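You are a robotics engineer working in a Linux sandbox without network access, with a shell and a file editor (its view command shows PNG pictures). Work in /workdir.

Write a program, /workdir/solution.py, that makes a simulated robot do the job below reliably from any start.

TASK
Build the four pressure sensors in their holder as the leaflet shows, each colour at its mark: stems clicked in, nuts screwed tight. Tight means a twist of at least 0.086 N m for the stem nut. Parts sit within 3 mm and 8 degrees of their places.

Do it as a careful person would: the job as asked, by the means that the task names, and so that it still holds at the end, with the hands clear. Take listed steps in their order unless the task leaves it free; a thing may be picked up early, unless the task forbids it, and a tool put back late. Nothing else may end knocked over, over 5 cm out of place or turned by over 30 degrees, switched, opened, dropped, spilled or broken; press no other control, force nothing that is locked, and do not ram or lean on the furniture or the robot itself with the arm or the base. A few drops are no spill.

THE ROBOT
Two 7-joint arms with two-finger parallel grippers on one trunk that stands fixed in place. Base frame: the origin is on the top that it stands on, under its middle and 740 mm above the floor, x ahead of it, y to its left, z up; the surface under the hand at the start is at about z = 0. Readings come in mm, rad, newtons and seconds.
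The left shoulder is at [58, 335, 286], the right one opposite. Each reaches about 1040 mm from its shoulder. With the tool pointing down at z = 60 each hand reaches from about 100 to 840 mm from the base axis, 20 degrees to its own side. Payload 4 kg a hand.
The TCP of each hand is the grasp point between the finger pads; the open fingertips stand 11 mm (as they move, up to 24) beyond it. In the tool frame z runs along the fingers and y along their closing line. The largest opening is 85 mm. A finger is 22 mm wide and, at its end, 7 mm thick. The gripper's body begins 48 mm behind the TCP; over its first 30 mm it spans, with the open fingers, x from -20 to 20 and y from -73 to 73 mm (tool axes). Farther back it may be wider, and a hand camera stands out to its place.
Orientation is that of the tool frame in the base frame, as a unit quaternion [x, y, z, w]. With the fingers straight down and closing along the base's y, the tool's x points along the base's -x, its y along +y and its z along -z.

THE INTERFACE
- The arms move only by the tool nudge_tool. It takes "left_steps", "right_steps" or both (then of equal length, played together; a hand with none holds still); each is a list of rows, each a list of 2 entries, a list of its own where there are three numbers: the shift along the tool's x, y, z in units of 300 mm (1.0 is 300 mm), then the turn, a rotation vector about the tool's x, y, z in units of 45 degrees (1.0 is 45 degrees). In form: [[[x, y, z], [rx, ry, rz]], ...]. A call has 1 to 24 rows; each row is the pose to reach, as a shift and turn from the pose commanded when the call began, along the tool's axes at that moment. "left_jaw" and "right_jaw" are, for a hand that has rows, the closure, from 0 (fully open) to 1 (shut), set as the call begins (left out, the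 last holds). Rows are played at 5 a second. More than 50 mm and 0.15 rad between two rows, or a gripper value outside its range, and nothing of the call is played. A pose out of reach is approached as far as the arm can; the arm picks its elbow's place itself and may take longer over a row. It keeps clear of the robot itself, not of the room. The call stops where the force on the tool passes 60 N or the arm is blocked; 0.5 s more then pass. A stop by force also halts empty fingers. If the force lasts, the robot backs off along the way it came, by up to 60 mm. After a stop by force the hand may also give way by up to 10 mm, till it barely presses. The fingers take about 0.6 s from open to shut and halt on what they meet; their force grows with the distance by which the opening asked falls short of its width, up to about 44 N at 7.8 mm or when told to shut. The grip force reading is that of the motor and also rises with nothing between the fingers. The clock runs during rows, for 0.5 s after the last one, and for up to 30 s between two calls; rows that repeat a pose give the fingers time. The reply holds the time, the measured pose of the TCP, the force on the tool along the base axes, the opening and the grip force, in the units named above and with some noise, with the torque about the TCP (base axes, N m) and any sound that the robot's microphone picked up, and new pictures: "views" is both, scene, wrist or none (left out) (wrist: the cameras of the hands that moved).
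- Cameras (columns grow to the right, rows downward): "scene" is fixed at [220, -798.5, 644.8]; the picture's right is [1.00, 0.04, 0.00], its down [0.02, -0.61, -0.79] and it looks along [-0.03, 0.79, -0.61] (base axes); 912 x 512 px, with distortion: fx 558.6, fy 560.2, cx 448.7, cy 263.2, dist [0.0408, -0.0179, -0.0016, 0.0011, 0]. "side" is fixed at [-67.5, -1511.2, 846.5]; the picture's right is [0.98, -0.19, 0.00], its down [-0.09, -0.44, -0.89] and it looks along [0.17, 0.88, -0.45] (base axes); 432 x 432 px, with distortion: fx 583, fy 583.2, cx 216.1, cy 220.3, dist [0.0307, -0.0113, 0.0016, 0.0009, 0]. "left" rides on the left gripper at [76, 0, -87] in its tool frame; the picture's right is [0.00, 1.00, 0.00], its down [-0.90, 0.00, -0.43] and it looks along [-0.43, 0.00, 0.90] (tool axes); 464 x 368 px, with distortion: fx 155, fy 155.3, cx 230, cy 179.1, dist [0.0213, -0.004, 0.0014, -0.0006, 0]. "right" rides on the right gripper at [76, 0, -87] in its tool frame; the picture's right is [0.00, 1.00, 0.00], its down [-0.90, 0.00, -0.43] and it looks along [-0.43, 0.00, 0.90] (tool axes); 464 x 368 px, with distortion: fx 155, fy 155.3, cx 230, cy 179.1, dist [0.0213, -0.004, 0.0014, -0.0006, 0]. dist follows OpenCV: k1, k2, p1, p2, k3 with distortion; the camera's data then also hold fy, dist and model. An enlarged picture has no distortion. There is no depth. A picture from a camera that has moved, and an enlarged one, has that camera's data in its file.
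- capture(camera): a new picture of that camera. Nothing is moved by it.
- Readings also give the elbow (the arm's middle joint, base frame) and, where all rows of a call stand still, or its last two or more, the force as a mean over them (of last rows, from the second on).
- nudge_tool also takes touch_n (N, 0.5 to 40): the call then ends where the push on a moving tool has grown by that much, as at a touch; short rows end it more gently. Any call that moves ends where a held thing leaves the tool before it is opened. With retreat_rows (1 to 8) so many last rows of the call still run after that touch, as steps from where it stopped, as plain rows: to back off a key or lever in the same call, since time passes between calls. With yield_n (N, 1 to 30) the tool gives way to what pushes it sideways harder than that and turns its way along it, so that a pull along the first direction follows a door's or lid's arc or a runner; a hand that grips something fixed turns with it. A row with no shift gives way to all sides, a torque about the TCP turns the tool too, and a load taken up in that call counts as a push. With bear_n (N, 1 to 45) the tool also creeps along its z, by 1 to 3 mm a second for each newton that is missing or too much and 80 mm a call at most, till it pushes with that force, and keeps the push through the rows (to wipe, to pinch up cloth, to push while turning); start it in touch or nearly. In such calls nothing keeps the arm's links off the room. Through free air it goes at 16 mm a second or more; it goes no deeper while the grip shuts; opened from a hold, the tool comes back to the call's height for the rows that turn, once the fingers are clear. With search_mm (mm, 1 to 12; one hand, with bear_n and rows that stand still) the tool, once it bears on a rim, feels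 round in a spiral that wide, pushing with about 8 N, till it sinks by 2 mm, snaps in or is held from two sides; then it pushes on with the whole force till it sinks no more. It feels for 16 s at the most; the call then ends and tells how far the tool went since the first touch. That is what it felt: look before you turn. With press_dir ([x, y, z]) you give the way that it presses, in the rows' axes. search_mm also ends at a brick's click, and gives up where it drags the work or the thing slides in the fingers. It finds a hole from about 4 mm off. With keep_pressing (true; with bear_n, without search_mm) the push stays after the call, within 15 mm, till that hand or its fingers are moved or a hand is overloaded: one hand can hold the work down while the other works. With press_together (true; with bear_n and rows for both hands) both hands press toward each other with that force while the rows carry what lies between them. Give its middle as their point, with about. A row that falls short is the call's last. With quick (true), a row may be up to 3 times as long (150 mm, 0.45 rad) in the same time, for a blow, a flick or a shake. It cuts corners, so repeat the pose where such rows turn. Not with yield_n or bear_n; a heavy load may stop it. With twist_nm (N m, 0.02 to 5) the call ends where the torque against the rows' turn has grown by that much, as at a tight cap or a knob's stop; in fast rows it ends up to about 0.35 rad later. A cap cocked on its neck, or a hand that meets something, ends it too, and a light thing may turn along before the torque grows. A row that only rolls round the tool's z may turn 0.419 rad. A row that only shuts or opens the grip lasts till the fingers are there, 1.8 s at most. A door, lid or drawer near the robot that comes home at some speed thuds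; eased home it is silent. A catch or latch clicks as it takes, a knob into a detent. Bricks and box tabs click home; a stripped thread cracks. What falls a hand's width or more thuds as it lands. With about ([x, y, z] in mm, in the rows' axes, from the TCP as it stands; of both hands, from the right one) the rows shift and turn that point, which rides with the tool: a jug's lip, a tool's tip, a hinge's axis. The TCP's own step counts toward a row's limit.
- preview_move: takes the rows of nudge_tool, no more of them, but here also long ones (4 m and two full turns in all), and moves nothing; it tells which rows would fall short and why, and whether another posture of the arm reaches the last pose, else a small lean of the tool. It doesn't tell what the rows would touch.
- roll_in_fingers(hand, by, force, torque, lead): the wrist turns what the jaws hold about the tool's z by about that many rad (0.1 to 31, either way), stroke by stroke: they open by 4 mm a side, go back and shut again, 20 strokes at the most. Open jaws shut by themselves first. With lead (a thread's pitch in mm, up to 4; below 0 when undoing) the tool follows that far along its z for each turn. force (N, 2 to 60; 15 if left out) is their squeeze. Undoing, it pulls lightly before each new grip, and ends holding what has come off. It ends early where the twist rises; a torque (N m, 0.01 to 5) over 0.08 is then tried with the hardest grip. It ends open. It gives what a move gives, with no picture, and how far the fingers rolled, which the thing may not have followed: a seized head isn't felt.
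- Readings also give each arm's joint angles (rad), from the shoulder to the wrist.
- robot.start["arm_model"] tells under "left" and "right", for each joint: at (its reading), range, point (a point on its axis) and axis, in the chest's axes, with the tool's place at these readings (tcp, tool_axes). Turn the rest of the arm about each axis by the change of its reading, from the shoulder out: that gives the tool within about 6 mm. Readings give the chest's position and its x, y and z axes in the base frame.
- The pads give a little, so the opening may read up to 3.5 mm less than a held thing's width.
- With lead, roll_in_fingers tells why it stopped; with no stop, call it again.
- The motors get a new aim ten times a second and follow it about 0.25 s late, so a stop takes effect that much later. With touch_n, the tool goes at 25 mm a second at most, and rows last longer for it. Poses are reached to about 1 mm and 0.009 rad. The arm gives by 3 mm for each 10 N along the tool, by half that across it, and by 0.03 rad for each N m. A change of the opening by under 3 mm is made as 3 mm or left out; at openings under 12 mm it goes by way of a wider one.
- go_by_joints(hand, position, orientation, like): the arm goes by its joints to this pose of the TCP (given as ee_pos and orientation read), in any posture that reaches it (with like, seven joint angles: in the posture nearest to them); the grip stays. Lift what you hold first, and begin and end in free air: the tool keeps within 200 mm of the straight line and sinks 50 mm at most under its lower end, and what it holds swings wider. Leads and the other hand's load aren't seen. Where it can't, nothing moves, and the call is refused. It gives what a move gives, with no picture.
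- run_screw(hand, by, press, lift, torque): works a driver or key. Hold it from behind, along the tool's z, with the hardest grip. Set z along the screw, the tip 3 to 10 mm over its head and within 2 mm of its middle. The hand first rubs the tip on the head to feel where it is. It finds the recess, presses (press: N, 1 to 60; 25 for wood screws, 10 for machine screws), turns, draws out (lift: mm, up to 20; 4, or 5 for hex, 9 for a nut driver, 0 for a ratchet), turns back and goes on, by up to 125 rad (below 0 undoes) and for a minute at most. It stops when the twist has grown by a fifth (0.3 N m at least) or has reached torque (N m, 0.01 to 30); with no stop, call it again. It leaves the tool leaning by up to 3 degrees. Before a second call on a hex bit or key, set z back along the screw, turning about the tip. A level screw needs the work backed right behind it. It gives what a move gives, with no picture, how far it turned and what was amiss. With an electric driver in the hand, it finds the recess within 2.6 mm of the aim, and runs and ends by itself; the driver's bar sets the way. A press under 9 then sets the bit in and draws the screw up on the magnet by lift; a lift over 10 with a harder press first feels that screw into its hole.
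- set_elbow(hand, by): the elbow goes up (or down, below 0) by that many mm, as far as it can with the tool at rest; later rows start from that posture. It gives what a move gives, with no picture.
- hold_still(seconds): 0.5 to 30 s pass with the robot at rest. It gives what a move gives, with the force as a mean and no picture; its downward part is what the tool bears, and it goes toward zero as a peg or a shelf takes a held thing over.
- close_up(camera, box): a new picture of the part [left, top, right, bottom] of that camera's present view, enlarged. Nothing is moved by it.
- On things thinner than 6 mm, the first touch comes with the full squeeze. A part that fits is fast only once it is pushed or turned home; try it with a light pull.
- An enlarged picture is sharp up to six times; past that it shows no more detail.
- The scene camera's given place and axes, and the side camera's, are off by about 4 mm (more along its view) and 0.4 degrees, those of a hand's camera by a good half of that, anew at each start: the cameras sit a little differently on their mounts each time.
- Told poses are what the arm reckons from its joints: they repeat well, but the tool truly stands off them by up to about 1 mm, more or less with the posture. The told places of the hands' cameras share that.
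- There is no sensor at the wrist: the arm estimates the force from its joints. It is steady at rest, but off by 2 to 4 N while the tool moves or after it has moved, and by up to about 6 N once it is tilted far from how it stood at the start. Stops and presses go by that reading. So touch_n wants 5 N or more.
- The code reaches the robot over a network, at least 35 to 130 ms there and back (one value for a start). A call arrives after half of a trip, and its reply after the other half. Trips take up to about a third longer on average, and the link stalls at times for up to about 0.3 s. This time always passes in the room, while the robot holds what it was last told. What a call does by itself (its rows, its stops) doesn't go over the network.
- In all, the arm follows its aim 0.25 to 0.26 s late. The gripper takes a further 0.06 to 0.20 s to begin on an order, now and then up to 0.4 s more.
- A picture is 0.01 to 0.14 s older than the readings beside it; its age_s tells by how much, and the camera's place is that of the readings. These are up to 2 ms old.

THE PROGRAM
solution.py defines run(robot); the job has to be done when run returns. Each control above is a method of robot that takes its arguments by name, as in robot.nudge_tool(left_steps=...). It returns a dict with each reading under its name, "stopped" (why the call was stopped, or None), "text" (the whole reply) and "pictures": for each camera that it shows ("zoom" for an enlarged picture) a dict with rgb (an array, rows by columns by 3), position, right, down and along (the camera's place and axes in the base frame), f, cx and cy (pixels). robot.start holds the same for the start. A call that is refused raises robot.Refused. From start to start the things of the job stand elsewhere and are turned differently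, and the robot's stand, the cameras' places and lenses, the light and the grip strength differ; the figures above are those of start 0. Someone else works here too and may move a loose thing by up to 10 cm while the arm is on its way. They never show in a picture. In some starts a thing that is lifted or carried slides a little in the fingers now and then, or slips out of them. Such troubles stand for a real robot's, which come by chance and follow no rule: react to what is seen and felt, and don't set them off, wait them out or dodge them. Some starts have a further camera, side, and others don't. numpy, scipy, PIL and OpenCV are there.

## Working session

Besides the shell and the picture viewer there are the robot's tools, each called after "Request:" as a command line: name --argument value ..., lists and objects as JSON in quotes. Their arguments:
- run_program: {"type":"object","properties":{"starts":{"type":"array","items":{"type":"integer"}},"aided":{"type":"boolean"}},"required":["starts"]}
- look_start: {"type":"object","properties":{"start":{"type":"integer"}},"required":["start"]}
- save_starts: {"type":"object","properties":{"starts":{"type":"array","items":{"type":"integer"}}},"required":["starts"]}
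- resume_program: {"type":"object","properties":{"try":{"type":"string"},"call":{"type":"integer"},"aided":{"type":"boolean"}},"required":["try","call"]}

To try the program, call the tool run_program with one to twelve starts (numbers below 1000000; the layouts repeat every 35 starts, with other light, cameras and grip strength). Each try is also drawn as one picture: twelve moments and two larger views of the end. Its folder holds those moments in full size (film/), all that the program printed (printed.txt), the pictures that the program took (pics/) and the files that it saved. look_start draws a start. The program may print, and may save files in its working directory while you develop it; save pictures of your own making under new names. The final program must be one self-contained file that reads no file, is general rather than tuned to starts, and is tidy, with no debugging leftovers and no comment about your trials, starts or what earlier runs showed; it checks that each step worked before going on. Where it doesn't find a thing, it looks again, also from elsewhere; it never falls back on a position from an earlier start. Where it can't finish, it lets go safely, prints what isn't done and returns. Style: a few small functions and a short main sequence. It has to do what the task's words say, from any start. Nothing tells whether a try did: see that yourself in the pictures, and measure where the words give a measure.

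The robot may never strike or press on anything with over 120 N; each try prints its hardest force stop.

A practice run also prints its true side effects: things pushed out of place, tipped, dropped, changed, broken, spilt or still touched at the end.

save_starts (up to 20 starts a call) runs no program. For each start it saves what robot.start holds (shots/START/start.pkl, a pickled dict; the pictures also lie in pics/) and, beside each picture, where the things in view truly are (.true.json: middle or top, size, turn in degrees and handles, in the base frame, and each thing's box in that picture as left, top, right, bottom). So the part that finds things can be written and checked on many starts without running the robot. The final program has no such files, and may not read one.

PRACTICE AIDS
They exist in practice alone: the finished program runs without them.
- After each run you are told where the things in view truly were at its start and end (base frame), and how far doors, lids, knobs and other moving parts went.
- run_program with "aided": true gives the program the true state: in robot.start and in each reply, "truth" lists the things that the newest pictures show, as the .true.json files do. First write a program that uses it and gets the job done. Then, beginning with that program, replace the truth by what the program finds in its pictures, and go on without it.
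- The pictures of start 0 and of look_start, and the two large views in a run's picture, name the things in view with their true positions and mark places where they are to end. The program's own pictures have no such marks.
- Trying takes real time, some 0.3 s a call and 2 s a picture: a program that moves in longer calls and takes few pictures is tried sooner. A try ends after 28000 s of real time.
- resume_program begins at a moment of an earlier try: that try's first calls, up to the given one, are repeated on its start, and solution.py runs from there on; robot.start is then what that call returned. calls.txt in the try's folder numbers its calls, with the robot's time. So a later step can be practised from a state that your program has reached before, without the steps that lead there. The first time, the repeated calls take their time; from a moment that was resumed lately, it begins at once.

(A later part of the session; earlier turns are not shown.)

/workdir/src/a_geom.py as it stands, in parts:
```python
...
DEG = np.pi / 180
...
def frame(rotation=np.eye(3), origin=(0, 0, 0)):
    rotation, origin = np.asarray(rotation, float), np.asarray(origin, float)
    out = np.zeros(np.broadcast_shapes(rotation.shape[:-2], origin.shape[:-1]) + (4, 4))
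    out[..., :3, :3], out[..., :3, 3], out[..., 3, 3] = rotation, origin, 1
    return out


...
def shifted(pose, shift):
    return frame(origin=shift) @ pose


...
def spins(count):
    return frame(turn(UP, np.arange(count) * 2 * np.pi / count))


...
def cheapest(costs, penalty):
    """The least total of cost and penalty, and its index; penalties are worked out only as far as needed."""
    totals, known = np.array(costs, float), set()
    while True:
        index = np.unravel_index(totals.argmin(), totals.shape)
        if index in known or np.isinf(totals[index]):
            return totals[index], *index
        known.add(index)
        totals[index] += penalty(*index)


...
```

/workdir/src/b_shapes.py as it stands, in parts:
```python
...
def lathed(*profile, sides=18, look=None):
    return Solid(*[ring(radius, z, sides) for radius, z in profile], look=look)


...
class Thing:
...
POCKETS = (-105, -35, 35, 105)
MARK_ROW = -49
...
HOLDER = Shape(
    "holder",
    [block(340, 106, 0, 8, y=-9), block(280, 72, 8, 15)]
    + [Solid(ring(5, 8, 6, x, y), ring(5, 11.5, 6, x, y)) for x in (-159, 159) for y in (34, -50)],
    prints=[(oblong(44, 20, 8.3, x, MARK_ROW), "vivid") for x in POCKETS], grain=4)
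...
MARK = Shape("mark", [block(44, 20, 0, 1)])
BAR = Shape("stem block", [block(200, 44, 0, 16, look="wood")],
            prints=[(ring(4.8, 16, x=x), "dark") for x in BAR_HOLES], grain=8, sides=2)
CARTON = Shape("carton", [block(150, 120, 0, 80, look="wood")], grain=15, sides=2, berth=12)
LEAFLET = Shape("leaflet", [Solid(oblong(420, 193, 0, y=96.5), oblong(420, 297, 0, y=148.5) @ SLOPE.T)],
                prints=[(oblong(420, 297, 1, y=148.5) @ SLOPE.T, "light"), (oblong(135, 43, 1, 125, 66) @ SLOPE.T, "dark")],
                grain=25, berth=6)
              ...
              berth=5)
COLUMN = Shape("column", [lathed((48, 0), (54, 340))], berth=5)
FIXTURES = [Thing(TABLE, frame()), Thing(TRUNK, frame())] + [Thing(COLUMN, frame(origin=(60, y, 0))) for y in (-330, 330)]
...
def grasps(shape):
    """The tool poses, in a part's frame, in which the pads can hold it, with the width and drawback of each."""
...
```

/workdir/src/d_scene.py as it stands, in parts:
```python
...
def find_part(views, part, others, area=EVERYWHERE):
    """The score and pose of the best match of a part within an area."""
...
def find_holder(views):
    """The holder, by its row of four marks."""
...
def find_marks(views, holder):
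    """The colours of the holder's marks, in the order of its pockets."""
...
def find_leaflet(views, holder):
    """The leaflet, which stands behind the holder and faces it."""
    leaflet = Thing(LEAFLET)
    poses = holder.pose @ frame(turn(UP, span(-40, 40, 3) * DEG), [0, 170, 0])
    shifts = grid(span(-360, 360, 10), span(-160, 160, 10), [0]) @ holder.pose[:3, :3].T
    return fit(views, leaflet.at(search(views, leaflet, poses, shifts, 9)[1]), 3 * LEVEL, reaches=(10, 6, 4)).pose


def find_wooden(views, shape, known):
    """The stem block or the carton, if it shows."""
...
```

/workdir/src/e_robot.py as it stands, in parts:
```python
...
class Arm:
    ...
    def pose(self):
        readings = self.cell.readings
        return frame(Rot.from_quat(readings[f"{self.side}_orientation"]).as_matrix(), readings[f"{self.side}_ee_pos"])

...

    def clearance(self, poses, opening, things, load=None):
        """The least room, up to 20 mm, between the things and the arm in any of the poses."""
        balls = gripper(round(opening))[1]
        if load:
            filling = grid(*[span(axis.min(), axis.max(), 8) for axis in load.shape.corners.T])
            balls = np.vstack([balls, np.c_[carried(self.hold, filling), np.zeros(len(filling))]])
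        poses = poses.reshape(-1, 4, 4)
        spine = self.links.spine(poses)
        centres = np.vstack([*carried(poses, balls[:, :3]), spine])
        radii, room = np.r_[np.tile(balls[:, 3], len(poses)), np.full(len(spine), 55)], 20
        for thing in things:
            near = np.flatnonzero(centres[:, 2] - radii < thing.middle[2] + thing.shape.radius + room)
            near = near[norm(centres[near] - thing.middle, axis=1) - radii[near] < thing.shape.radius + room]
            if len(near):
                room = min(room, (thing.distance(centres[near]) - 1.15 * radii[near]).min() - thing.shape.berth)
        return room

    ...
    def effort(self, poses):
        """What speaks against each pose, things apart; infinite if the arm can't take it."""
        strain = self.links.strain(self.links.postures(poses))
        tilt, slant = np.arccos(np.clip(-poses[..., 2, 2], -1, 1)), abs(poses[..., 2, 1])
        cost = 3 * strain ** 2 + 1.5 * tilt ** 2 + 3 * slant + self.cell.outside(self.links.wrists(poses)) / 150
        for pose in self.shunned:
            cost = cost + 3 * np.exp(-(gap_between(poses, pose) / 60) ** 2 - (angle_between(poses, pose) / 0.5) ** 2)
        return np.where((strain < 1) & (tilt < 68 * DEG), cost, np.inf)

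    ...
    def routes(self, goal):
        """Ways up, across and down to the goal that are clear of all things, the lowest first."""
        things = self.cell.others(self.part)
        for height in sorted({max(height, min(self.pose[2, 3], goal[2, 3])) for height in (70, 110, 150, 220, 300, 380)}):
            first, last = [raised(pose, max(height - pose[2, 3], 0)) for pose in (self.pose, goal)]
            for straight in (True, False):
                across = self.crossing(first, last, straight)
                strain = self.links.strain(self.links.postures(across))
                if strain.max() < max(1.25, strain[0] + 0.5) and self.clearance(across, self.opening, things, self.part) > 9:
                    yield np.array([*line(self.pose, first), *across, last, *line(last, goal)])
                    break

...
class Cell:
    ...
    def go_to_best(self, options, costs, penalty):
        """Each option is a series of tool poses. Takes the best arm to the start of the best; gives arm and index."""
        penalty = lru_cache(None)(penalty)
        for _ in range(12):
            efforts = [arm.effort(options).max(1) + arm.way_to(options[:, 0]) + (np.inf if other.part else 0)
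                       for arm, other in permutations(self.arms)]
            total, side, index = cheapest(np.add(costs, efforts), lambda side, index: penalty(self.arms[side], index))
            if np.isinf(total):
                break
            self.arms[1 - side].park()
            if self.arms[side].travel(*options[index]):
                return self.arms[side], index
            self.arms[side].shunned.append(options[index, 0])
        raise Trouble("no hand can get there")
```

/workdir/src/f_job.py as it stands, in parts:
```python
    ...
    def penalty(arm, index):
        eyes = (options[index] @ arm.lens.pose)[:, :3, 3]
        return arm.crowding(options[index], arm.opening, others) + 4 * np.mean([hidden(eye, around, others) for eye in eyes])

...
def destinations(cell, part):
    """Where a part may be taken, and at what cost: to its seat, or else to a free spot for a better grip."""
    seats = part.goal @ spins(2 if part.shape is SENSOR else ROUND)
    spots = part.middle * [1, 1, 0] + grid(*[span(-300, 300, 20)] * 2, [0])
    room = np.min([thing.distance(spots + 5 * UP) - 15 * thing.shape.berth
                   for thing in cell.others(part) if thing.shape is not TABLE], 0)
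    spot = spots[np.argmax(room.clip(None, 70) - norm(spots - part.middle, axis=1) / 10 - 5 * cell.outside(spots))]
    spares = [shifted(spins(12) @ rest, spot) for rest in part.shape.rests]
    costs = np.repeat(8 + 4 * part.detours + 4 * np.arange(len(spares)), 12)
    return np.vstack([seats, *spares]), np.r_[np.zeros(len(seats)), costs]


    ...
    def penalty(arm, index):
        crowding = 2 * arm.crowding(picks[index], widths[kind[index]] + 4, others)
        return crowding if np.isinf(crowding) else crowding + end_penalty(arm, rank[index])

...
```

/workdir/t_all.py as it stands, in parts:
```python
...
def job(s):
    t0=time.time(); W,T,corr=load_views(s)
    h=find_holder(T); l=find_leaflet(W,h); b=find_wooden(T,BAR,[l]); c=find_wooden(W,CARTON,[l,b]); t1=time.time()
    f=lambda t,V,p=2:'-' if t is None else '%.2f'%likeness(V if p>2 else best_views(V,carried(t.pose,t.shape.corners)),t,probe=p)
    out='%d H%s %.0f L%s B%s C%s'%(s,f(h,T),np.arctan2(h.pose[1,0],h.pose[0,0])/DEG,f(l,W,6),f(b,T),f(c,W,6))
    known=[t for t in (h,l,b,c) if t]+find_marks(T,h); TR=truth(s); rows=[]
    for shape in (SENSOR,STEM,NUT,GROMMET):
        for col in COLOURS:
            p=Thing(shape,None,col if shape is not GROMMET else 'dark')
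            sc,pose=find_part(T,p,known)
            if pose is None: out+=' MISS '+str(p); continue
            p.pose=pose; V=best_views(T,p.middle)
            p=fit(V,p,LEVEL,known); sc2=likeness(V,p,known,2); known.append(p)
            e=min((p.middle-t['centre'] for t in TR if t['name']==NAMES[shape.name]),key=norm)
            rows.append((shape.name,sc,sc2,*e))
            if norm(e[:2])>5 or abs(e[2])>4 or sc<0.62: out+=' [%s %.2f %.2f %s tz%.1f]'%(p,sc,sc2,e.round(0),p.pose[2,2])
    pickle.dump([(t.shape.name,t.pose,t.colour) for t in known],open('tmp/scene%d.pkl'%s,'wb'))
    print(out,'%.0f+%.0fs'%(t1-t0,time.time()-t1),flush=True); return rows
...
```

```bash
cd /workdir && python3 - <<'E'
s=open('t_all.py').read()
s=s.replace("h=find_holder(T); l=find_leaflet(W,h); b=find_wooden(T,BAR,[l]); c=find_wooden(W,CARTON,[l,b]); t1=time.time()","h=Thing(HOLDER,find_holder(T)); l=Thing(LEAFLET,find_leaflet(W,h)); b=Thing(BAR,find_wooden(T,BAR,[l])); c=find_wooden(W,CARTON,[l,b]); c=None if c is None else Thing(CARTON,c); t1=time.time()")
s=s.replace("+find_marks(T,h);","+[Thing(MARK,h.pose@frame(origin=(x,MARK_ROW,7.3)),k) for k,x in zip(find_marks(T,h),POCKETS)];")
s=s.replace("find_part(T,p,known)","find_part(T,p,FIXTURES+known)")
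open('t_all.py','w').write(s)
s=open('src/e_robot.py').read()
s=s.replace("things, load=None):","things, load=None, berth=0):").replace("- thing.shape.berth)","- max(berth, thing.shape.berth))").replace("self.clearance(across, self.opening, things, self.part) > 9","self.clearance(across, self.opening, things, self.part, 8) > 0")
s=s.replace("np.where((strain < 1) & (tilt < 68 * DEG), cost, np.inf)","np.where((strain < 1) & (tilt < 68 * DEG) & (poses[..., 2, :] @ [103, 0, -74, 1] > 15), cost, np.inf)")
open('src/e_robot.py','w').write(s)
s=open('src/b_shapes.py').read()
s=s.replace("berth=6","berth=8").replace("berth=5","berth=8").replace("lathed((48, 0), (54, 340))","lathed((47, 0), (47, 335))")
open('src/b_shapes.py','w').write(s)
s=open('src/f_job.py').read()
s=s.replace('''    spares = [shifted(spins(12) @ rest, spot) for rest in part.shape.rests]
    costs = np.repeat(8 + 4 * part.detours + 4 * np.arange(len(spares)), 12)
    return np.vstack([seats, *spares]), np.r_[np.zeros(len(seats)), costs]
''','''    spares, tools = np.vstack([shifted(spins(12) @ rest, spot) for rest in part.shape.rests]), grasps(part.shape)[0][::4, None]
    onward = np.min([arm.effort(spares @ tools) + arm.effort(seats @ tools).min(1, keepdims=True) for arm in cell.arms], (0, 1))
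    return np.vstack([seats, spares]), np.r_[np.zeros(len(seats)), 4 + 4 * part.detours + onward.clip(0, 12)]
''')
open('src/f_job.py','w').write(s)
s=open('src/a_geom.py').read()
s=s.replace('''    while True:
        index = np.unravel_index(totals.argmin(), totals.shape)
        if index in known or np.isinf(totals[index]):
            return totals[index], *index
        known.add(index)
        totals[index] += penalty(*index)
''','''    while np.isfinite(totals).any():
        index = np.unravel_index(totals.argmin(), totals.shape)
        if index in known:
            return totals[index], index
        known.add(index)
        totals[index] += penalty(*index)
    return np.inf, (None,) * totals.ndim
''')
open('src/a_geom.py','w').write(s)
s=open('src/e_robot.py').read()
s=s.replace("total, side, index = cheapest","total, (side, index) = cheapest")
open('src/e_robot.py','w').write(s)
E
timeout 580 python3 t_all.py "range(35)" | cut -c1-220
```

```text
1 H0.97 -90 L0.68 B0.98 C- 5+6s
0 H0.95 -90 L0.78 B0.94 C- [Thing(shape=Shape(name='stem', solids=[<lib.Solid object at 0x7fc1b5834f50>, <lib.Solid object at 0x7fc1b5835090>, <lib.Solid object at 0x7fc1b58308a0>, <lib.Solid object at 0x7fc1b5830770>], 
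       [  0.  ,   1.  ,   0.  ,   0.  ],
       [ -0.99,   0.  ,  -0.1 ,   9.22],
       [  0.  ,   0.  ,   0.  ,   1.  ]])], holds=[(array([0., 1., 0.]), (0, 0, 33), 10, 0), (array([0., 1., 0.]), (0, 0, 25), 10, 0), (array([0., 1., 0.]), (0, 0, 48), 7.4, 2), (array([0., 1., 0.]), (0, 0, 10.5), 16, 2)
       [   0.04,   -0.91,   -0.42, -131.6 ],
       [  -0.99,    0.  ,   -0.1 ,    9.22],
       [   0.  ,    0.  ,    0.  ,    1.  ]]), colour='green') 0.81 0.80 [-0. -1. -5.] tz-0.1] [Thing(shape=Shape(name='grommet', solids=[<lib.Solid object at 0x7fc1b5d6fad0>], prints=[(array([[ 5.7 ,  0.  ,  8.3 ],
       [ 5.36,  1.95,  8.3 ],
       [ 4.37,  3.66,  8.3 ],
       [ 2.85,  4.94,  8.3 ],
       [ 0.99,  5.61,  8.3 ],
       [-0.99,  5.61,  8.3 ],
       [-2.85,  4.94,  8.3 ],
       [-4.37,  3.66,  8.3 ],
       [-5.36,  1.95,  8.3 ],
       [-5.7 ,  0.  ,  8.3 ],
       [-5.36, -1.95,  8.3 ],
       [-4.37, -3.66,  8.3 ],
       [-2.85, -4.94,  8.3 ],
       [-0.99, -5.61,  8.3 ],
       [ 0.99, -5.61,  8.3 ],
       [ 2.85, -4.94,  8.3 ],
       [ 4.37, -3.66,  8.3 ],
       [ 5.36, -1.95,  8.3 ]]), 'dark'), (array([[ 5.36, -1.95,  0.7 ],
       [ 4.37, -3.66,  0.7 ],
       [ 2.85, -4.94,  0.7 ],
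       [ 0.99, -5.61,  0.7 ],
       [-0.99, -5.61,  0.7 ],
       [-2.85, -4.94,  0.7 ],
       [-4.37, -3.66,  0.7 ],
       [-5.36, -1.95,  0.7 ],
       [-5.7 ,  0.  ,  0.7 ],
       [-5.36,  1.95,  0.7 ],
       [-4.37,  3.66,  0.7 ],
       [-2.85,  4.94,  0.7 ],
       [-0.99,  5.61,  0.7 ],
       [ 0.99,  5.61,  0.7 ],
       [ 2.85,  4.94,  0.7 ],
       [ 4.37,  3.66,  0.7 ],
       [ 5.36,  1.95,  0.7 ],
       [ 5.7 ,  0.  ,  0.7 ]]), 'dark')], grain=2.0, sides=24, rests=[array([[1., 0., 0., 0.],
       [0., 1., 0., 0.],
       [0., 0., 1., 0.],
       [0., 0., 0., 1.]]), array([[ 1. ,  0. ,  0. ,  0. ],
       [ 0. ,  0. , -1. ,  4.5],
       [ 0. ,  1. ,  0. ,  8.9],
       [ 0. ,  0. ,  0. ,  1. ]])], holds=[(array([0., 1., 0.]), (0, 0, 6), 17.8, 0)], seat=28, mouth=70, berth=0.0), pose=array([[   1.  ,   -0.05,    0.  ,  248.79],
       [   0.05,    1.  ,    0.  , -206.25],
       [   0.  ,    0.  ,    1.  ,    0.  ],
       [   0.  ,    0.  ,    0.  ,    1.  ]]), colour='dark') 0.77 0.57 [  71. -122.   -0.] tz1.0] 6+8s
3 H0.95 -90 L0.70 B0.99 C- [Thing(shape=Shape(name='stem', solids=[<lib.Solid object at 0x7fc1b5834f50>, <lib.Solid object at 0x7fc1b5835090>, <lib.Solid object at 0x7fc1b58308a0>, <lib.Solid object at 0x7fc1b5830770>], 
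       [  0.  ,   1.  ,   0.  ,   0.  ],
       [ -0.99,   0.  ,  -0.1 ,   9.22],
       [  0.  ,   0.  ,   0.  ,   1.  ]])], holds=[(array([0., 1., 0.]), (0, 0, 33), 10, 0), (array([0., 1., 0.]), (0, 0, 25), 10, 0), (array([0., 1., 0.]), (0, 0, 48), 7.4, 2), (array([0., 1., 0.]), (0, 0, 10.5), 16, 2)
       [  -0.09,    0.45,    0.89, -284.67],
       [  -0.99,    0.  ,   -0.1 ,    9.22],
       [   0.  ,    0.  ,    0.  ,    1.  ]]), colour='green') 0.82 0.84 [ 2.  0. -5.] tz-0.1] 4+8s
2 H0.97 0 L0.78 B0.93 C- 6+8s
4 H0.93 -90 L0.72 B0.91 C- [Thing(shape=Shape(name='stem', solids=[<lib.Solid object at 0x7fc1b5834f50>, <lib.Solid object at 0x7fc1b5835090>, <lib.Solid object at 0x7fc1b58308a0>, <lib.Solid object at 0x7fc1b5830770>], 
       [  0.  ,   1.  ,   0.  ,   0.  ],
       [ -0.99,   0.  ,  -0.1 ,   9.22],
       [  0.  ,   0.  ,   0.  ,   1.  ]])], holds=[(array([0., 1., 0.]), (0, 0, 33), 10, 0), (array([0., 1., 0.]), (0, 0, 25), 10, 0), (array([0., 1., 0.]), (0, 0, 48), 7.4, 2), (array([0., 1., 0.]), (0, 0, 10.5), 16, 2)
       [   0.06,    0.81,   -0.59, -361.99],
       [  -0.99,    0.  ,   -0.1 ,    9.22],
       [   0.  ,    0.  ,    0.  ,    1.  ]]), colour='red') 0.58 0.50 [1. 0. 0.] tz-0.1] [Thing(shape=Shape(name='stem', solids=[<lib.Solid object at 0x7fc1b5834f50>, <lib.Solid object at 0x7fc1b5835090>, <lib.Solid obj
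       [  0.  ,   1.  ,   0.  ,   0.  ],
       [ -0.99,   0.  ,  -0.1 ,   9.22],
       [  0.  ,   0.  ,   0.  ,   1.  ]])], holds=[(array([0., 1., 0.]), (0, 0, 33), 10, 0), (array([0., 1., 0.]), (0, 0, 25), 10, 0), (array([0., 1., 0.]), (0, 0, 48), 7.4, 2), (array([0., 1., 0.]), (0, 0, 10.5), 16, 2)
       [   0.02,    0.97,   -0.23, -214.76],
       [  -0.99,    0.  ,   -0.1 ,    9.22],
       [   0.  ,    0.  ,    0.  ,    1.  ]]), colour='green') 0.41 0.39 [1. 1. 0.] tz-0.1] [Thing(shape=Shape(name='grommet', solids=[<lib.Solid object at 0x7fc1b5d6fad0>], prints=[(array([[ 5.7 ,  0.  ,  8.3 ],
       [ 5.36,  1.95,  8.3 ],
       [ 4.37,  3.66,  8.3 ],
       [ 2.85,  4.94,  8.3 ],
       [ 0.99,  5.61,  8.3 ],
       [-0.99,  5.61,  8.3 ],
       [-2.85,  4.94,  8.3 ],
       [-4.37,  3.66,  8.3 ],
       [-5.36,  1.95,  8.3 ],
       [-5.7 ,  0.  ,  8.3 ],
       [-5.36, -1.95,  8.3 ],
       [-4.37, -3.66,  8.3 ],
       [-2.85, -4.94,  8.3 ],
       [-0.99, -5.61,  8.3 ],
       [ 0.99, -5.61,  8.3 ],
       [ 2.85, -4.94,  8.3 ],
       [ 4.37, -3.66,  8.3 ],
       [ 5.36, -1.95,  8.3 ]]), 'dark'), (array([[ 5.36, -1.95,  0.7 ],
       [ 4.37, -3.66,  0.7 ],
       [ 2.85, -4.94,  0.7 ],
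       [ 0.99, -5.61,  0.7 ],
       [-0.99, -5.61,  0.7 ],
       [-2.85, -4.94,  0.7 ],
       [-4.37, -3.66,  0.7 ],
       [-5.36, -1.95,  0.7 ],
       [-5.7 ,  0.  ,  0.7 ],
       [-5.36,  1.95,  0.7 ],
       [-4.37,  3.66,  0.7 ],
       [-2.85,  4.94,  0.7 ],
       [-0.99,  5.61,  0.7 ],
       [ 0.99,  5.61,  0.7 ],
       [ 2.85,  4.94,  0.7 ],
       [ 4.37,  3.66,  0.7 ],
       [ 5.36,  1.95,  0.7 ],
       [ 5.7 ,  0.  ,  0.7 ]]), 'dark')], grain=2.0, sides=24, rests=[array([[1., 0., 0., 0.],
       [0., 1., 0., 0.],
       [0., 0., 1., 0.],
       [0., 0., 0., 1.]]), array([[ 1. ,  0. ,  0. ,  0. ],
       [ 0. ,  0. , -1. ,  4.5],
       [ 0. ,  1. ,  0. ,  8.9],
       [ 0. ,  0. ,  0. ,  1. ]])], holds=[(array([0., 1., 0.]), (0, 0, 6), 17.8, 0)], seat=28, mouth=70, berth=0.0), pose=array([[  0.96,   0.29,   0.  , 310.62],
       [ -0.29,   0.96,   0.  ,  49.04],
       [  0.  ,   0.  ,   1.  ,   0.  ],
       [  0.  ,   0.  ,   0.  ,   1.  ]]), colour='dark') 0.80 0.80 [  7. -13.  -0.] tz1.0] 4+7s
5 H0.96 -90 L0.73 B0.93 C- 3+7s
7 H0.99 -90 L0.74 B0.98 C- 3+5s
6 H0.96 -90 L0.89 B0.95 C0.23 4+7s
8 H0.98 -90 L0.76 B0.96 C- 4+5s
9 H0.94 -90 L0.76 B0.97 C- [Thing(shape=Shape(name='stem', solids=[<lib.Solid object at 0x7fc1b5834f50>, <lib.Solid object at 0x7fc1b5835090>, <lib.Solid object at 0x7fc1b58308a0>, <lib.Solid object at 0x7fc1b5830770>], 
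       [  0.  ,   1.  ,   0.  ,   0.  ],
       [ -0.99,   0.  ,  -0.1 ,   9.22],
       [  0.  ,   0.  ,   0.  ,   1.  ]])], holds=[(array([0., 1., 0.]), (0, 0, 33), 10, 0), (array([0., 1., 0.]), (0, 0, 25), 10, 0), (array([0., 1., 0.]), (0, 0, 48), 7.4, 2), (array([0., 1., 0.]), (0, 0, 10.5), 16, 2)
       [  -0.08,    0.59,    0.8 , -260.77],
       [  -0.99,    0.  ,   -0.1 ,    9.22],
       [   0.  ,    0.  ,    0.  ,    1.  ]]), colour='green') 0.65 0.63 [ 3.  3. -7.] tz-0.1] 4+7s
10 H0.94 -90 L0.73 B0.91 C- 4+5s
11 H0.97 -90 L0.71 B0.96 C- 3+8s
12 H0.94 -90 L0.72 B0.93 C- 3+6s
14 H0.96 -90 L0.74 B0.81 C- [Thing(shape=Shape(name='grommet', solids=[<lib.Solid object at 0x7fc1b5d6fad0>], prints=[(array([[ 5.7 ,  0.  ,  8.3 ],
       [ 5.36,  1.95,  8.3 ],
       [ 4.37,  3.66,  8.3 ],
       [ 2.85,  4.94,  8.3 ],
       [ 0.99,  5.61,  8.3 ],
       [-0.99,  5.61,  8.3 ],
       [-2.85,  4.94,  8.3 ],
       [-4.37,  3.66,  8.3 ],
       [-5.36,  1.95,  8.3 ],
       [-5.7 ,  0.  ,  8.3 ],
       [-5.36, -1.95,  8.3 ],
       [-4.37, -3.66,  8.3 ],
       [-2.85, -4.94,  8.3 ],
       [-0.99, -5.61,  8.3 ],
       [ 0.99, -5.61,  8.3 ],
       [ 2.85, -4.94,  8.3 ],
       [ 4.37, -3.66,  8.3 ],
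       [ 5.36, -1.95,  8.3 ]]), 'dark'), (array([[ 5.36, -1.95,  0.7 ],
       [ 4.37, -3.66,  0.7 ],
       [ 2.85, -4.94,  0.7 ],
       [ 0.99, -5.61,  0.7 ],
       [-0.99, -5.61,  0.7 ],
       [-2.85, -4.94,  0.7 ],
       [-4.37, -3.66,  0.7 ],
       [-5.36, -1.95,  0.7 ],
       [-5.7 ,  0.  ,  0.7 ],
       [-5.36,  1.95,  0.7 ],
       [-4.37,  3.66,  0.7 ],
       [-2.85,  4.94,  0.7 ],
       [-0.99,  5.61,  0.7 ],
       [ 0.99,  5.61,  0.7 ],
       [ 2.85,  4.94,  0.7 ],
       [ 4.37,  3.66,  0.7 ],
       [ 5.36,  1.95,  0.7 ],
       [ 5.7 ,  0.  ,  0.7 ]]), 'dark')], grain=2.0, sides=24, rests=[array([[1., 0., 0., 0.],
       [0., 1., 0., 0.],
       [0., 0., 1., 0.],
       [0., 0., 0., 1.]]), array([[ 1. ,  0. ,  0. ,  0. ],
       [ 0. ,  0. , -1. ,  4.5],
       [ 0. ,  1. ,  0. ,  8.9],
       [ 0. ,  0. ,  0. ,  1. ]])], holds=[(array([0., 1., 0.]), (0, 0, 6), 17.8, 0)], seat=28, mouth=70, berth=0.0), pose=array([[   1.  ,    0.01,    0.  ,  180.56],
       [  -0.01,    1.  ,    0.  , -222.61],
       [   0.  ,    0.  ,    1.  ,   -0.  ],
       [   0.  ,    0.  ,    0.  ,    1.  ]]), colour='dark') 0.79 0.68 [ -63. -144.   -0.] tz1.0] 3+5s
13 H0.91 -90 L0.73 B0.94 C- 3+7s
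15 H0.98 -90 L0.72 B0.90 C- [Thing(shape=Shape(name='grommet', solids=[<lib.Solid object at 0x7fc1b5d6fad0>], prints=[(array([[ 5.7 ,  0.  ,  8.3 ],
       [ 5.36,  1.95,  8.3 ],
       [ 4.37,  3.66,  8.3 ],
       [ 2.85,  4.94,  8.3 ],
       [ 0.99,  5.61,  8.3 ],
       [-0.99,  5.61,  8.3 ],
       [-2.85,  4.94,  8.3 ],
       [-4.37,  3.66,  8.3 ],
       [-5.36,  1.95,  8.3 ],
       [-5.7 ,  0.  ,  8.3 ],
       [-5.36, -1.95,  8.3 ],
       [-4.37, -3.66,  8.3 ],
       [-2.85, -4.94,  8.3 ],
       [-0.99, -5.61,  8.3 ],
       [ 0.99, -5.61,  8.3 ],
       [ 2.85, -4.94,  8.3 ],
       [ 4.37, -3.66,  8.3 ],
       [ 5.36, -1.95,  8.3 ]]), 'dark'), (array([[ 5.36, -1.95,  0.7 ],
       [ 4.37, -3.66,  0.7 ],
       [ 2.85, -4.94,  0.7 ],
       [ 0.99, -5.61,  0.7 ],
       [-0.99, -5.61,  0.7 ],
       [-2.85, -4.94,  0.7 ],
       [-4.37, -3.66,  0.7 ],
       [-5.36, -1.95,  0.7 ],
       [-5.7 ,  0.  ,  0.7 ],
       [-5.36,  1.95,  0.7 ],
       [-4.37,  3.66,  0.7 ],
       [-2.85,  4.94,  0.7 ],
       [-0.99,  5.61,  0.7 ],
       [ 0.99,  5.61,  0.7 ],
       [ 2.85,  4.94,  0.7 ],
       [ 4.37,  3.66,  0.7 ],
       [ 5.36,  1.95,  0.7 ],
       [ 5.7 ,  0.  ,  0.7 ]]), 'dark')], grain=2.0, sides=24, rests=[array([[1., 0., 0., 0.],
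       [0., 1., 0., 0.],
       [0., 0., 1., 0.],
       [0., 0., 0., 1.]]), array([[ 1. ,  0. ,  0. ,  0. ],
       [ 0. ,  0. , -1. ,  4.5],
       [ 0. ,  1. ,  0. ,  8.9],
       [ 0. ,  0. ,  0. ,  1. ]])], holds=[(array([0., 1., 0.]), (0, 0, 6), 17.8, 0)], seat=28, mouth=70, berth=0.0), pose=array([[  0.99,  -0.14,   0.  , 303.04],
       [  0.14,   0.99,   0.  , 171.92],
       [  0.  ,   0.  ,   1.  ,   0.  ],
       [  0.  ,   0.  ,   0.  ,   1.  ]]), colour='dark') 0.84 0.80 [  5. -11.  -0.] tz1.0] 2+5s
16 H0.97 -90 L0.76 B0.96 C- 5+7s
17 H0.98 -90 L0.72 B0.96 C- 3+7s
18 H0.98 -90 L0.74 B0.99 C- 4+6s
19 H0.99 -90 L0.82 B0.99 C- 4+6s
20 H0.96 -90 L0.78 B0.96 C- [Thing(shape=Shape(name='stem', solids=[<lib.Solid object at 0x7fc1b5834f50>, <lib.Solid object at 0x7fc1b5835090>, <lib.Solid object at 0x7fc1b58308a0>, <lib.Solid object at 0x7fc1b5830770>],
       [  0.  ,   1.  ,   0.  ,   0.  ],
       [ -0.99,   0.  ,  -0.1 ,   9.22],
       [  0.  ,   0.  ,   0.  ,   1.  ]])], holds=[(array([0., 1., 0.]), (0, 0, 33), 10, 0), (array([0., 1., 0.]), (0, 0, 25), 10, 0), (array([0., 1., 0.]), (0, 0, 48), 7.4, 2), (array([0., 1., 0.]), (0, 0, 10.5), 16, 2)
       [   0.1 ,    0.19,   -0.98, -475.45],
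       [  -0.99,    0.  ,   -0.1 ,    9.22],
       [   0.  ,    0.  ,    0.  ,    1.  ]]), colour='yellow') 0.60 0.51 [1. 0. 0.] tz-0.1] [Thing(shape=Shape(name='grommet', solids=[<lib.Solid object at 0x7fc1b5d6fad0>], prints=[(array([[ 5.7 ,  0.  ,  8.3 ],
       [ 5.36,  1.95,  8.3 ],
       [ 4.37,  3.66,  8.3 ],
       [ 2.85,  4.94,  8.3 ],
       [ 0.99,  5.61,  8.3 ],
       [-0.99,  5.61,  8.3 ],
       [-2.85,  4.94,  8.3 ],
       [-4.37,  3.66,  8.3 ],
       [-5.36,  1.95,  8.3 ],
       [-5.7 ,  0.  ,  8.3 ],
       [-5.36, -1.95,  8.3 ],
       [-4.37, -3.66,  8.3 ],
       [-2.85, -4.94,  8.3 ],
       [-0.99, -5.61,  8.3 ],
       [ 0.99, -5.61,  8.3 ],
       [ 2.85, -4.94,  8.3 ],
       [ 4.37, -3.66,  8.3 ],
       [ 5.36, -1.95,  8.3 ]]), 'dark'), (array([[ 5.36, -1.95,  0.7 ],
       [ 4.37, -3.66,  0.7 ],
       [ 2.85, -4.94,  0.7 ],
       [ 0.99, -5.61,  0.7 ],
       [-0.99, -5.61,  0.7 ],
       [-2.85, -4.94,  0.7 ],
       [-4.37, -3.66,  0.7 ],
       [-5.36, -1.95,  0.7 ],
       [-5.7 ,  0.  ,  0.7 ],
       [-5.36,  1.95,  0.7 ],
       [-4.37,  3.66,  0.7 ],
       [-2.85,  4.94,  0.7 ],
       [-0.99,  5.61,  0.7 ],
       [ 0.99,  5.61,  0.7 ],
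       [ 2.85,  4.94,  0.7 ],
       [ 4.37,  3.66,  0.7 ],
       [ 5.36,  1.95,  0.7 ],
       [ 5.7 ,  0.  ,  0.7 ]]), 'dark')], grain=2.0, sides=24, rests=[array([[1., 0., 0., 0.],
       [0., 1., 0., 0.],
       [0., 0., 1., 0.],
       [0., 0., 0., 1.]]), array([[ 1. ,  0. ,  0. ,  0. ],
       [ 0. ,  0. , -1. ,  4.5],
       [ 0. ,  1. ,  0. ,  8.9],
       [ 0. ,  0. ,  0. ,  1. ]])], holds=[(array([0., 1., 0.]), (0, 0, 6), 17.8, 0)], seat=28, mouth=70, berth=0.0), pose=array([[   0.86,    0.51,    0.  ,  253.63],
       [  -0.51,    0.86,    0.  , -142.9 ],
       [   0.  ,    0.  ,    1.  ,    0.  ],
       [   0.  ,    0.  ,    0.  ,    1.  ]]), colour='dark') 0.81 0.80 [  9. -12.  -0.] tz1.0] 3+7s
21 H0.99 -90 L0.70 B0.94 C- 3+5s
22 H0.96 -90 L0.74 B0.97 C- [Thing(shape=Shape(name='sensor', solids=[<lib.Solid object at 0x7fc1b5d538c0>], prints=[(array([[-13.4,   9.2,  17. ],
       [-22.6,   9.2,  17. ],
       [-22.6,  -9.2,  17. ],
       [-13.4,  -9.2,  17. ]]), 'plain'), (array([[22.6,  9.2, 17. ],
       [13.4,  9.2, 17. ],
       [13.4, -9.2, 17. ],
       [22.6, -9.2, 17. ]]), 'plain'), (array([[ 4.8 ,  0.  , 17.  ],
       [ 4.51,  1.64, 17.  ],
       [ 3.68,  3.09, 17.  ],
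       [ 2.4 ,  4.16, 17.  ],
       [ 0.83,  4.73, 17.  ],
       [-0.83,  4.73, 17.  ],
       [-2.4 ,  4.16, 17.  ],
       [-3.68,  3.09, 17.  ],
       [-4.51,  1.64, 17.  ],
       [-4.8 ,  0.  , 17.  ],
       [-4.51, -1.64, 17.  ],
       [-3.68, -3.09, 17.  ],
       [-2.4 , -4.16, 17.  ],
       [-0.83, -4.73, 17.  ],
       [ 0.83, -4.73, 17.  ],
       [ 2.4 , -4.16, 17.  ],
       [ 3.68, -3.09, 17.  ],
       [ 4.51, -1.64, 17.  ]]), 'dark')], grain=4, sides=2, rests=[array([[1., 0., 0., 0.],
       [0., 1., 0., 0.],
       [0., 0., 1., 0.],
       [0., 0., 0., 1.]]), array([[ 1. ,  0. ,  0. ,  0. ],
       [ 0. ,  0. , -1. ,  8.5],
       [ 0. ,  1. ,  0. , 13. ],
       [ 0. ,  0. ,  0. ,  1. ]]), array([[ 1.,  0.,  0.,  0.],
       [ 0., -1., -0.,  0.],
       [ 0.,  0., -1., 17.],
       [ 0.,  0.,  0.,  1.]]), array([[ 0. ,  0. ,  1. , -8.5],
       [ 0. ,  1. ,  0. ,  0. ],
       [-1. ,  0. ,  0. , 28. ],
       [ 0. ,  0. ,  0. ,  1. ]])], holds=[(array([0., 1., 0.]), (-14, 0, 6), 26, 0.7), (array([0., 1., 0.]), (-14, 0, 12), 26, 0.7), (array([0., 1., 0.]), (0, 0, 6), 26, 0.0), (array([0., 1., 0.]), (0, 0, 12), 26, 0.0),
       [  0.85,  -0.53,   0.  , 301.77],
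       [  0.  ,   0.  ,   1.  ,   0.  ],
       [  0.  ,   0.  ,   0.  ,   1.  ]]), colour='green') 0.46 -1.00 [ -4. -20.  -0.] tz1.0] 3+6s
23 H0.91 -90 L0.78 B0.88 C- [Thing(shape=Shape(name='sensor', solids=[<lib.Solid object at 0x7fc1b5d538c0>], prints=[(array([[-13.4,   9.2,  17. ],
       [-22.6,   9.2,  17. ],
       [-22.6,  -9.2,  17. ],
       [-13.4,  -9.2,  17. ]]), 'plain'), (array([[22.6,  9.2, 17. ],
       [13.4,  9.2, 17. ],
       [13.4, -9.2, 17. ],
       [22.6, -9.2, 17. ]]), 'plain'), (array([[ 4.8 ,  0.  , 17.  ],
       [ 4.51,  1.64, 17.  ],
       [ 3.68,  3.09, 17.  ],
       [ 2.4 ,  4.16, 17.  ],
       [ 0.83,  4.73, 17.  ],
       [-0.83,  4.73, 17.  ],
       [-2.4 ,  4.16, 17.  ],
       [-3.68,  3.09, 17.  ],
       [-4.51,  1.64, 17.  ],
       [-4.8 ,  0.  , 17.  ],
       [-4.51, -1.64, 17.  ],
       [-3.68, -3.09, 17.  ],
       [-2.4 , -4.16, 17.  ],
       [-0.83, -4.73, 17.  ],
       [ 0.83, -4.73, 17.  ],
       [ 2.4 , -4.16, 17.  ],
       [ 3.68, -3.09, 17.  ],
       [ 4.51, -1.64, 17.  ]]), 'dark')], grain=4, sides=2, rests=[array([[1., 0., 0., 0.],
       [0., 1., 0., 0.],
       [0., 0., 1., 0.],
       [0., 0., 0., 1.]]), array([[ 1. ,  0. ,  0. ,  0. ],
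       [ 0. ,  0. , -1. ,  8.5],
       [ 0. ,  1. ,  0. , 13. ],
       [ 0. ,  0. ,  0. ,  1. ]]), array([[ 1.,  0.,  0.,  0.],
       [ 0., -1., -0.,  0.],
       [ 0.,  0., -1., 17.],
       [ 0.,  0.,  0.,  1.]]), array([[ 0. ,  0. ,  1. , -8.5],
       [ 0. ,  1. ,  0. ,  0. ],
       [-1. ,  0. ,  0. , 28. ],
       [ 0. ,  0. ,  0. ,  1. ]])], holds=[(array([0., 1., 0.]), (-14, 0, 6), 26, 0.7), (array([0., 1., 0.]), (-14, 0, 12), 26, 0.7), (array([0., 1., 0.]), (0, 0, 6), 26, 0.0), (array([0., 1., 0.]), (0, 0, 12), 26, 0.0),
       [ -0.  ,  -0.37,  -0.93, 307.45],
       [ -1.  ,   0.  ,   0.  ,  28.  ],
       [  0.  ,   0.  ,   0.  ,   1.  ]]), colour='yellow') 0.70 0.79 [ 1.  1. 19.] tz0.0] [Thing(shape=Shape(name='grommet', solids=[<lib.Solid object at 0x7fc1b5d6fad0>], prints=[(array([[ 5.7 ,  0.  ,  8.3 ],
       [ 5.36,  1.95,  8.3 ],
       [ 4.37,  3.66,  8.3 ],
       [ 2.85,  4.94,  8.3 ],
       [ 0.99,  5.61,  8.3 ],
       [-0.99,  5.61,  8.3 ],
       [-2.85,  4.94,  8.3 ],
       [-4.37,  3.66,  8.3 ],
       [-5.36,  1.95,  8.3 ],
       [-5.7 ,  0.  ,  8.3 ],
       [-5.36, -1.95,  8.3 ],
       [-4.37, -3.66,  8.3 ],
       [-2.85, -4.94,  8.3 ],
       [-0.99, -5.61,  8.3 ],
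       [ 0.99, -5.61,  8.3 ],
       [ 2.85, -4.94,  8.3 ],
       [ 4.37, -3.66,  8.3 ],
       [ 5.36, -1.95,  8.3 ]]), 'dark'), (array([[ 5.36, -1.95,  0.7 ],
       [ 4.37, -3.66,  0.7 ],
       [ 2.85, -4.94,  0.7 ],
       [ 0.99, -5.61,  0.7 ],
       [-0.99, -5.61,  0.7 ],
       [-2.85, -4.94,  0.7 ],
       [-4.37, -3.66,  0.7 ],
       [-5.36, -1.95,  0.7 ],
       [-5.7 ,  0.  ,  0.7 ],
       [-5.36,  1.95,  0.7 ],
       [-4.37,  3.66,  0.7 ],
       [-2.85,  4.94,  0.7 ],
       [-0.99,  5.61,  0.7 ],
       [ 0.99,  5.61,  0.7 ],
       [ 2.85,  4.94,  0.7 ],
       [ 4.37,  3.66,  0.7 ],
       [ 5.36,  1.95,  0.7 ],
       [ 5.7 ,  0.  ,  0.7 ]]), 'dark')], grain=2.0, sides=24, rests=[array([[1., 0., 0., 0.],
       [0., 1., 0., 0.],
       [0., 0., 1., 0.],
       [0., 0., 0., 1.]]), array([[ 1. ,  0. ,  0. ,  0. ],
       [ 0. ,  0. , -1. ,  4.5],
       [ 0. ,  1. ,  0. ,  8.9],
       [ 0. ,  0. ,  0. ,  1. ]])], holds=[(array([0., 1., 0.]), (0, 0, 6), 17.8, 0)], seat=28, mouth=70, berth=0.0), pose=array([[   0.97,    0.23,    0.  ,  329.52],
       [  -0.23,    0.97,    0.  , -204.62],
       [   0.  ,    0.  ,    1.  ,    0.  ],
       [   0.  ,    0.  ,    0.  ,    1.  ]]), colour='dark') 0.74 0.70 [  92. -202.   -0.] tz1.0] 3+11s
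24 H0.96 -90 L0.71 B0.94 C- [Thing(shape=Shape(name='stem', solids=[<lib.Solid object at 0x7fc1b5834f50>, <lib.Solid object at 0x7fc1b5835090>, <lib.Solid object at 0x7fc1b58308a0>, <lib.Solid object at 0x7fc1b5830770>],
       [  0.  ,   1.  ,   0.  ,   0.  ],
       [ -0.99,   0.  ,  -0.1 ,   9.22],
       [  0.  ,   0.  ,   0.  ,   1.  ]])], holds=[(array([0., 1., 0.]), (0, 0, 33), 10, 0), (array([0., 1., 0.]), (0, 0, 25), 10, 0), (array([0., 1., 0.]), (0, 0, 48), 7.4, 2), (array([0., 1., 0.]), (0, 0, 10.5), 16, 2)
       [   0.04,    0.93,   -0.36, -293.63],
       [  -0.99,    0.  ,   -0.1 ,    9.22],
       [   0.  ,    0.  ,    0.  ,    1.  ]]), colour='green') 0.60 0.56 [ 2.  2. -5.] tz-0.1] [Thing(shape=Shape(name='grommet', solids=[<lib.Solid object at 0x7fc1b5d6fad0>], prints=[(array([[ 5.7 ,  0.  ,  8.3 ],
       [ 5.36,  1.95,  8.3 ],
       [ 4.37,  3.66,  8.3 ],
       [ 2.85,  4.94,  8.3 ],
       [ 0.99,  5.61,  8.3 ],
       [-0.99,  5.61,  8.3 ],
       [-2.85,  4.94,  8.3 ],
       [-4.37,  3.66,  8.3 ],
       [-5.36,  1.95,  8.3 ],
       [-5.7 ,  0.  ,  8.3 ],
       [-5.36, -1.95,  8.3 ],
       [-4.37, -3.66,  8.3 ],
       [-2.85, -4.94,  8.3 ],
       [-0.99, -5.61,  8.3 ],
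       [ 0.99, -5.61,  8.3 ],
       [ 2.85, -4.94,  8.3 ],
       [ 4.37, -3.66,  8.3 ],
       [ 5.36, -1.95,  8.3 ]]), 'dark'), (array([[ 5.36, -1.95,  0.7 ],
       [ 4.37, -3.66,  0.7 ],
       [ 2.85, -4.94,  0.7 ],
       [ 0.99, -5.61,  0.7 ],
       [-0.99, -5.61,  0.7 ],
       [-2.85, -4.94,  0.7 ],
       [-4.37, -3.66,  0.7 ],
       [-5.36, -1.95,  0.7 ],
       [-5.7 ,  0.  ,  0.7 ],
       [-5.36,  1.95,  0.7 ],
       [-4.37,  3.66,  0.7 ],
       [-2.85,  4.94,  0.7 ],
       [-0.99,  5.61,  0.7 ],
       [ 0.99,  5.61,  0.7 ],
       [ 2.85,  4.94,  0.7 ],
       [ 4.37,  3.66,  0.7 ],
       [ 5.36,  1.95,  0.7 ],
       [ 5.7 ,  0.  ,  0.7 ]]), 'dark')], grain=2.0, sides=24, rests=[array([[1., 0., 0., 0.],
       [0., 1., 0., 0.],
       [0., 0., 1., 0.],
       [0., 0., 0., 1.]]), array([[ 1. ,  0. ,  0. ,  0. ],
       [ 0. ,  0. , -1. ,  4.5],
       [ 0. ,  1. ,  0. ,  8.9],
       [ 0. ,  0. ,  0. ,  1. ]])], holds=[(array([0., 1., 0.]), (0, 0, 6), 17.8, 0)], seat=28, mouth=70, berth=0.0), pose=array([[  1.  ,  -0.07,   0.  , 368.86],
       [  0.07,   1.  ,   0.  ,  45.37],
       [  0.  ,   0.  ,   1.  ,  -0.  ],
       [  0.  ,   0.  ,   0.  ,   1.  ]]), colour='dark') 0.77 0.70 [60. 42. -0.] tz1.0] 3+8s
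25 H0.99 -90 L0.83 B0.90 C- 4+11s
26 H0.96 -90 L0.77 B0.84 C- 7+12s
27 H0.96 -90 L0.71 B0.99 C- [Thing(shape=Shape(name='nut', solids=[<lib.Solid object at 0x7fc1b5d17df0>, <lib.Solid object at 0x7fc1b5d17f00>], prints=(), grain=1.5, sides=6, rests=[array([[1., 0., 0., 0.],
       [0., 1., 0., 0.],
       [0., 0., 1., 0.],
       [0., 0., 0., 1.]]), array([[ 1.  ,  0.  ,  0.  ,  0.  ],
       [ 0.  , -0.09, -1.  , 10.46],
       [ 0.  ,  1.  , -0.09,  9.22],
       [ 0.  ,  0.  ,  0.  ,  1.  ]]), array([[ 1.,  0.,  0.,  0.],
       [ 0., -1., -0.,  0.],
       [ 0.,  0., -1., 21.],
       [ 0.,  0.,  0.,  1.]])], holds=[(array([0., 1., 0.]), (0, 0, 12), 14.8, 0), (array([0., 1., 0.]), (0, 0, 17), 14.8, 0.5), (array([1., 0., 0.]), (0, 0, 12), np.float64(17.089567968012922), 4)], seat=37, mouth=70, b
       [   0.07,    1.  ,    0.  , -298.95],
       [   0.  ,    0.  ,    1.  ,   -0.  ],
       [   0.  ,    0.  ,    0.  ,    1.  ]]), colour='yellow') 0.60 0.49 [ 2.  5. -0.] tz1.0] 6+7s
28 H0.97 0 L0.83 B0.91 C- 6+8s
29 H0.98 -90 L0.72 B0.96 C- 4+6s
30 H1.00 -90 L0.82 B0.98 C- 3+6s
31 H0.99 -90 L0.85 B0.99 C- [Thing(shape=Shape(name='stem', solids=[<lib.Solid object at 0x7fc1b5834f50>, <lib.Solid object at 0x7fc1b5835090>, <lib.Solid object at 0x7fc1b58308a0>, <lib.Solid object at 0x7fc1b5830770>],
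       [  0.  ,   1.  ,   0.  ,   0.  ],
       [ -0.99,   0.  ,  -0.1 ,   9.22],
       [  0.  ,   0.  ,   0.  ,   1.  ]])], holds=[(array([0., 1., 0.]), (0, 0, 33), 10, 0), (array([0., 1., 0.]), (0, 0, 25), 10, 0), (array([0., 1., 0.]), (0, 0, 48), 7.4, 2), (array([0., 1., 0.]), (0, 0, 10.5), 16, 2)
       [   0.05,    0.89,   -0.45, -564.53],
       [  -0.99,    0.  ,   -0.1 ,    9.22],
       [   0.  ,    0.  ,    0.  ,    1.  ]]), colour='yellow') 0.58 0.58 [-0. -1.  0.] tz-0.1] 4+7s
32 H0.98 -90 L0.73 B0.91 C- [Thing(shape=Shape(name='grommet', solids=[<lib.Solid object at 0x7fc1b5d6fad0>], prints=[(array([[ 5.7 ,  0.  ,  8.3 ],
       [ 5.36,  1.95,  8.3 ],
       [ 4.37,  3.66,  8.3 ],
       [ 2.85,  4.94,  8.3 ],
       [ 0.99,  5.61,  8.3 ],
       [-0.99,  5.61,  8.3 ],
       [-2.85,  4.94,  8.3 ],
       [-4.37,  3.66,  8.3 ],
       [-5.36,  1.95,  8.3 ],
       [-5.7 ,  0.  ,  8.3 ],
       [-5.36, -1.95,  8.3 ],
       [-4.37, -3.66,  8.3 ],
       [-2.85, -4.94,  8.3 ],
       [-0.99, -5.61,  8.3 ],
       [ 0.99, -5.61,  8.3 ],
       [ 2.85, -4.94,  8.3 ],
       [ 4.37, -3.66,  8.3 ],
       [ 5.36, -1.95,  8.3 ]]), 'dark'), (array([[ 5.36, -1.95,  0.7 ],
       [ 4.37, -3.66,  0.7 ],
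       [ 2.85, -4.94,  0.7 ],
       [ 0.99, -5.61,  0.7 ],
       [-0.99, -5.61,  0.7 ],
       [-2.85, -4.94,  0.7 ],
       [-4.37, -3.66,  0.7 ],
       [-5.36, -1.95,  0.7 ],
       [-5.7 ,  0.  ,  0.7 ],
       [-5.36,  1.95,  0.7 ],
       [-4.37,  3.66,  0.7 ],
       [-2.85,  4.94,  0.7 ],
       [-0.99,  5.61,  0.7 ],
       [ 0.99,  5.61,  0.7 ],
       [ 2.85,  4.94,  0.7 ],
       [ 4.37,  3.66,  0.7 ],
       [ 5.36,  1.95,  0.7 ],
       [ 5.7 ,  0.  ,  0.7 ]]), 'dark')], grain=2.0, sides=24, rests=[array([[1., 0., 0., 0.],
       [0., 1., 0., 0.],
       [0., 0., 1., 0.],
       [0., 0., 0., 1.]]), array([[ 1. ,  0. ,  0. ,  0. ],
       [ 0. ,  0. , -1. ,  4.5],
       [ 0. ,  1. ,  0. ,  8.9],
       [ 0. ,  0. ,  0. ,  1. ]])], holds=[(array([0., 1., 0.]), (0, 0, 6), 17.8, 0)], seat=28, mouth=70, berth=0.0), pose=array([[   0.97,    0.25,    0.  ,  224.05],
       [  -0.25,    0.97,    0.  , -278.06],
       [   0.  ,    0.  ,    1.  ,    0.  ],
       [   0.  ,    0.  ,    0.  ,    1.  ]]), colour='dark') 0.77 0.77 [  8. -13.  -0.] tz1.0] 3+7s
33 H0.98 0 L0.70 B0.87 C- 6+8s
34 H0.98 -90 L0.73 B0.88 C- [Thing(shape=Shape(name='sensor', solids=[<lib.Solid object at 0x7fc1b5d538c0>], prints=[(array([[-13.4,   9.2,  17. ],
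       [-22.6,   9.2,  17. ],
       [-22.6,  -9.2,  17. ],
       [-13.4,  -9.2,  17. ]]), 'plain'), (array([[22.6,  9.2, 17. ],
       [13.4,  9.2, 17. ],
       [13.4, -9.2, 17. ],
       [22.6, -9.2, 17. ]]), 'plain'), (array([[ 4.8 ,  0.  , 17.  ],
       [ 4.51,  1.64, 17.  ],
       [ 3.68,  3.09, 17.  ],
       [ 2.4 ,  4.16, 17.  ],
       [ 0.83,  4.73, 17.  ],
       [-0.83,  4.73, 17.  ],
       [-2.4 ,  4.16, 17.  ],
       [-3.68,  3.09, 17.  ],
       [-4.51,  1.64, 17.  ],
       [-4.8 ,  0.  , 17.  ],
       [-4.51, -1.64, 17.  ],
       [-3.68, -3.09, 17.  ],
       [-2.4 , -4.16, 17.  ],
       [-0.83, -4.73, 17.  ],
       [ 0.83, -4.73, 17.  ],
       [ 2.4 , -4.16, 17.  ],
       [ 3.68, -3.09, 17.  ],
       [ 4.51, -1.64, 17.  ]]), 'dark')], grain=4, sides=2, rests=[array([[1., 0., 0., 0.],
       [0., 1., 0., 0.],
       [0., 0., 1., 0.],
       [0., 0., 0., 1.]]), array([[ 1. ,  0. ,  0. ,  0. ],
       [ 0. ,  0. , -1. ,  8.5],
       [ 0. ,  1. ,  0. , 13. ],
       [ 0. ,  0. ,  0. ,  1. ]]), array([[ 1.,  0.,  0.,  0.],
       [ 0., -1., -0.,  0.],
       [ 0.,  0., -1., 17.],
       [ 0.,  0.,  0.,  1.]]), array([[ 0. ,  0. ,  1. , -8.5],
       [ 0. ,  1. ,  0. ,  0. ],
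       [-1. ,  0. ,  0. , 28. ],
       [ 0. ,  0. ,  0. ,  1. ]])], holds=[(array([0., 1., 0.]), (-14, 0, 6), 26, 0.7), (array([0., 1., 0.]), (-14, 0, 12), 26, 0.7), (array([0., 1., 0.]), (0, 0, 6), 26, 0.0), (array([0., 1., 0.]), (0, 0, 12), 26, 0.0),
       [ -0.  ,   0.5 ,  -0.86, 311.87],
       [ -1.  ,   0.  ,   0.  ,  28.  ],
       [  0.  ,   0.  ,   0.  ,   1.  ]]), colour='blue') 0.71 0.81 [-0. -0. 19.] tz0.0] 4+8s
sensor 137 min [0.62 0.61] mean [ 0.85  0.9   0.19 -0.04 -0.5 ] std [0.08 0.08 0.96 0.88 0.  ]
stem 140 min [0.41 0.39] mean [0.83 0.85 0.17 0.19 0.15] std [0.1  0.12 1.02 0.96 1.04]
grommet 132 min [ 0.76 -1.  ] mean [ 0.9   0.84 -0.09  0.14 -0.5 ] std [0.07 0.19 1.   0.82 0.  ]
nut 140 min [0.6  0.49] mean [ 0.9   0.9  -0.12 -0.07 -0.5 ] std [0.07 0.08 1.06 0.96 0.  ]
```

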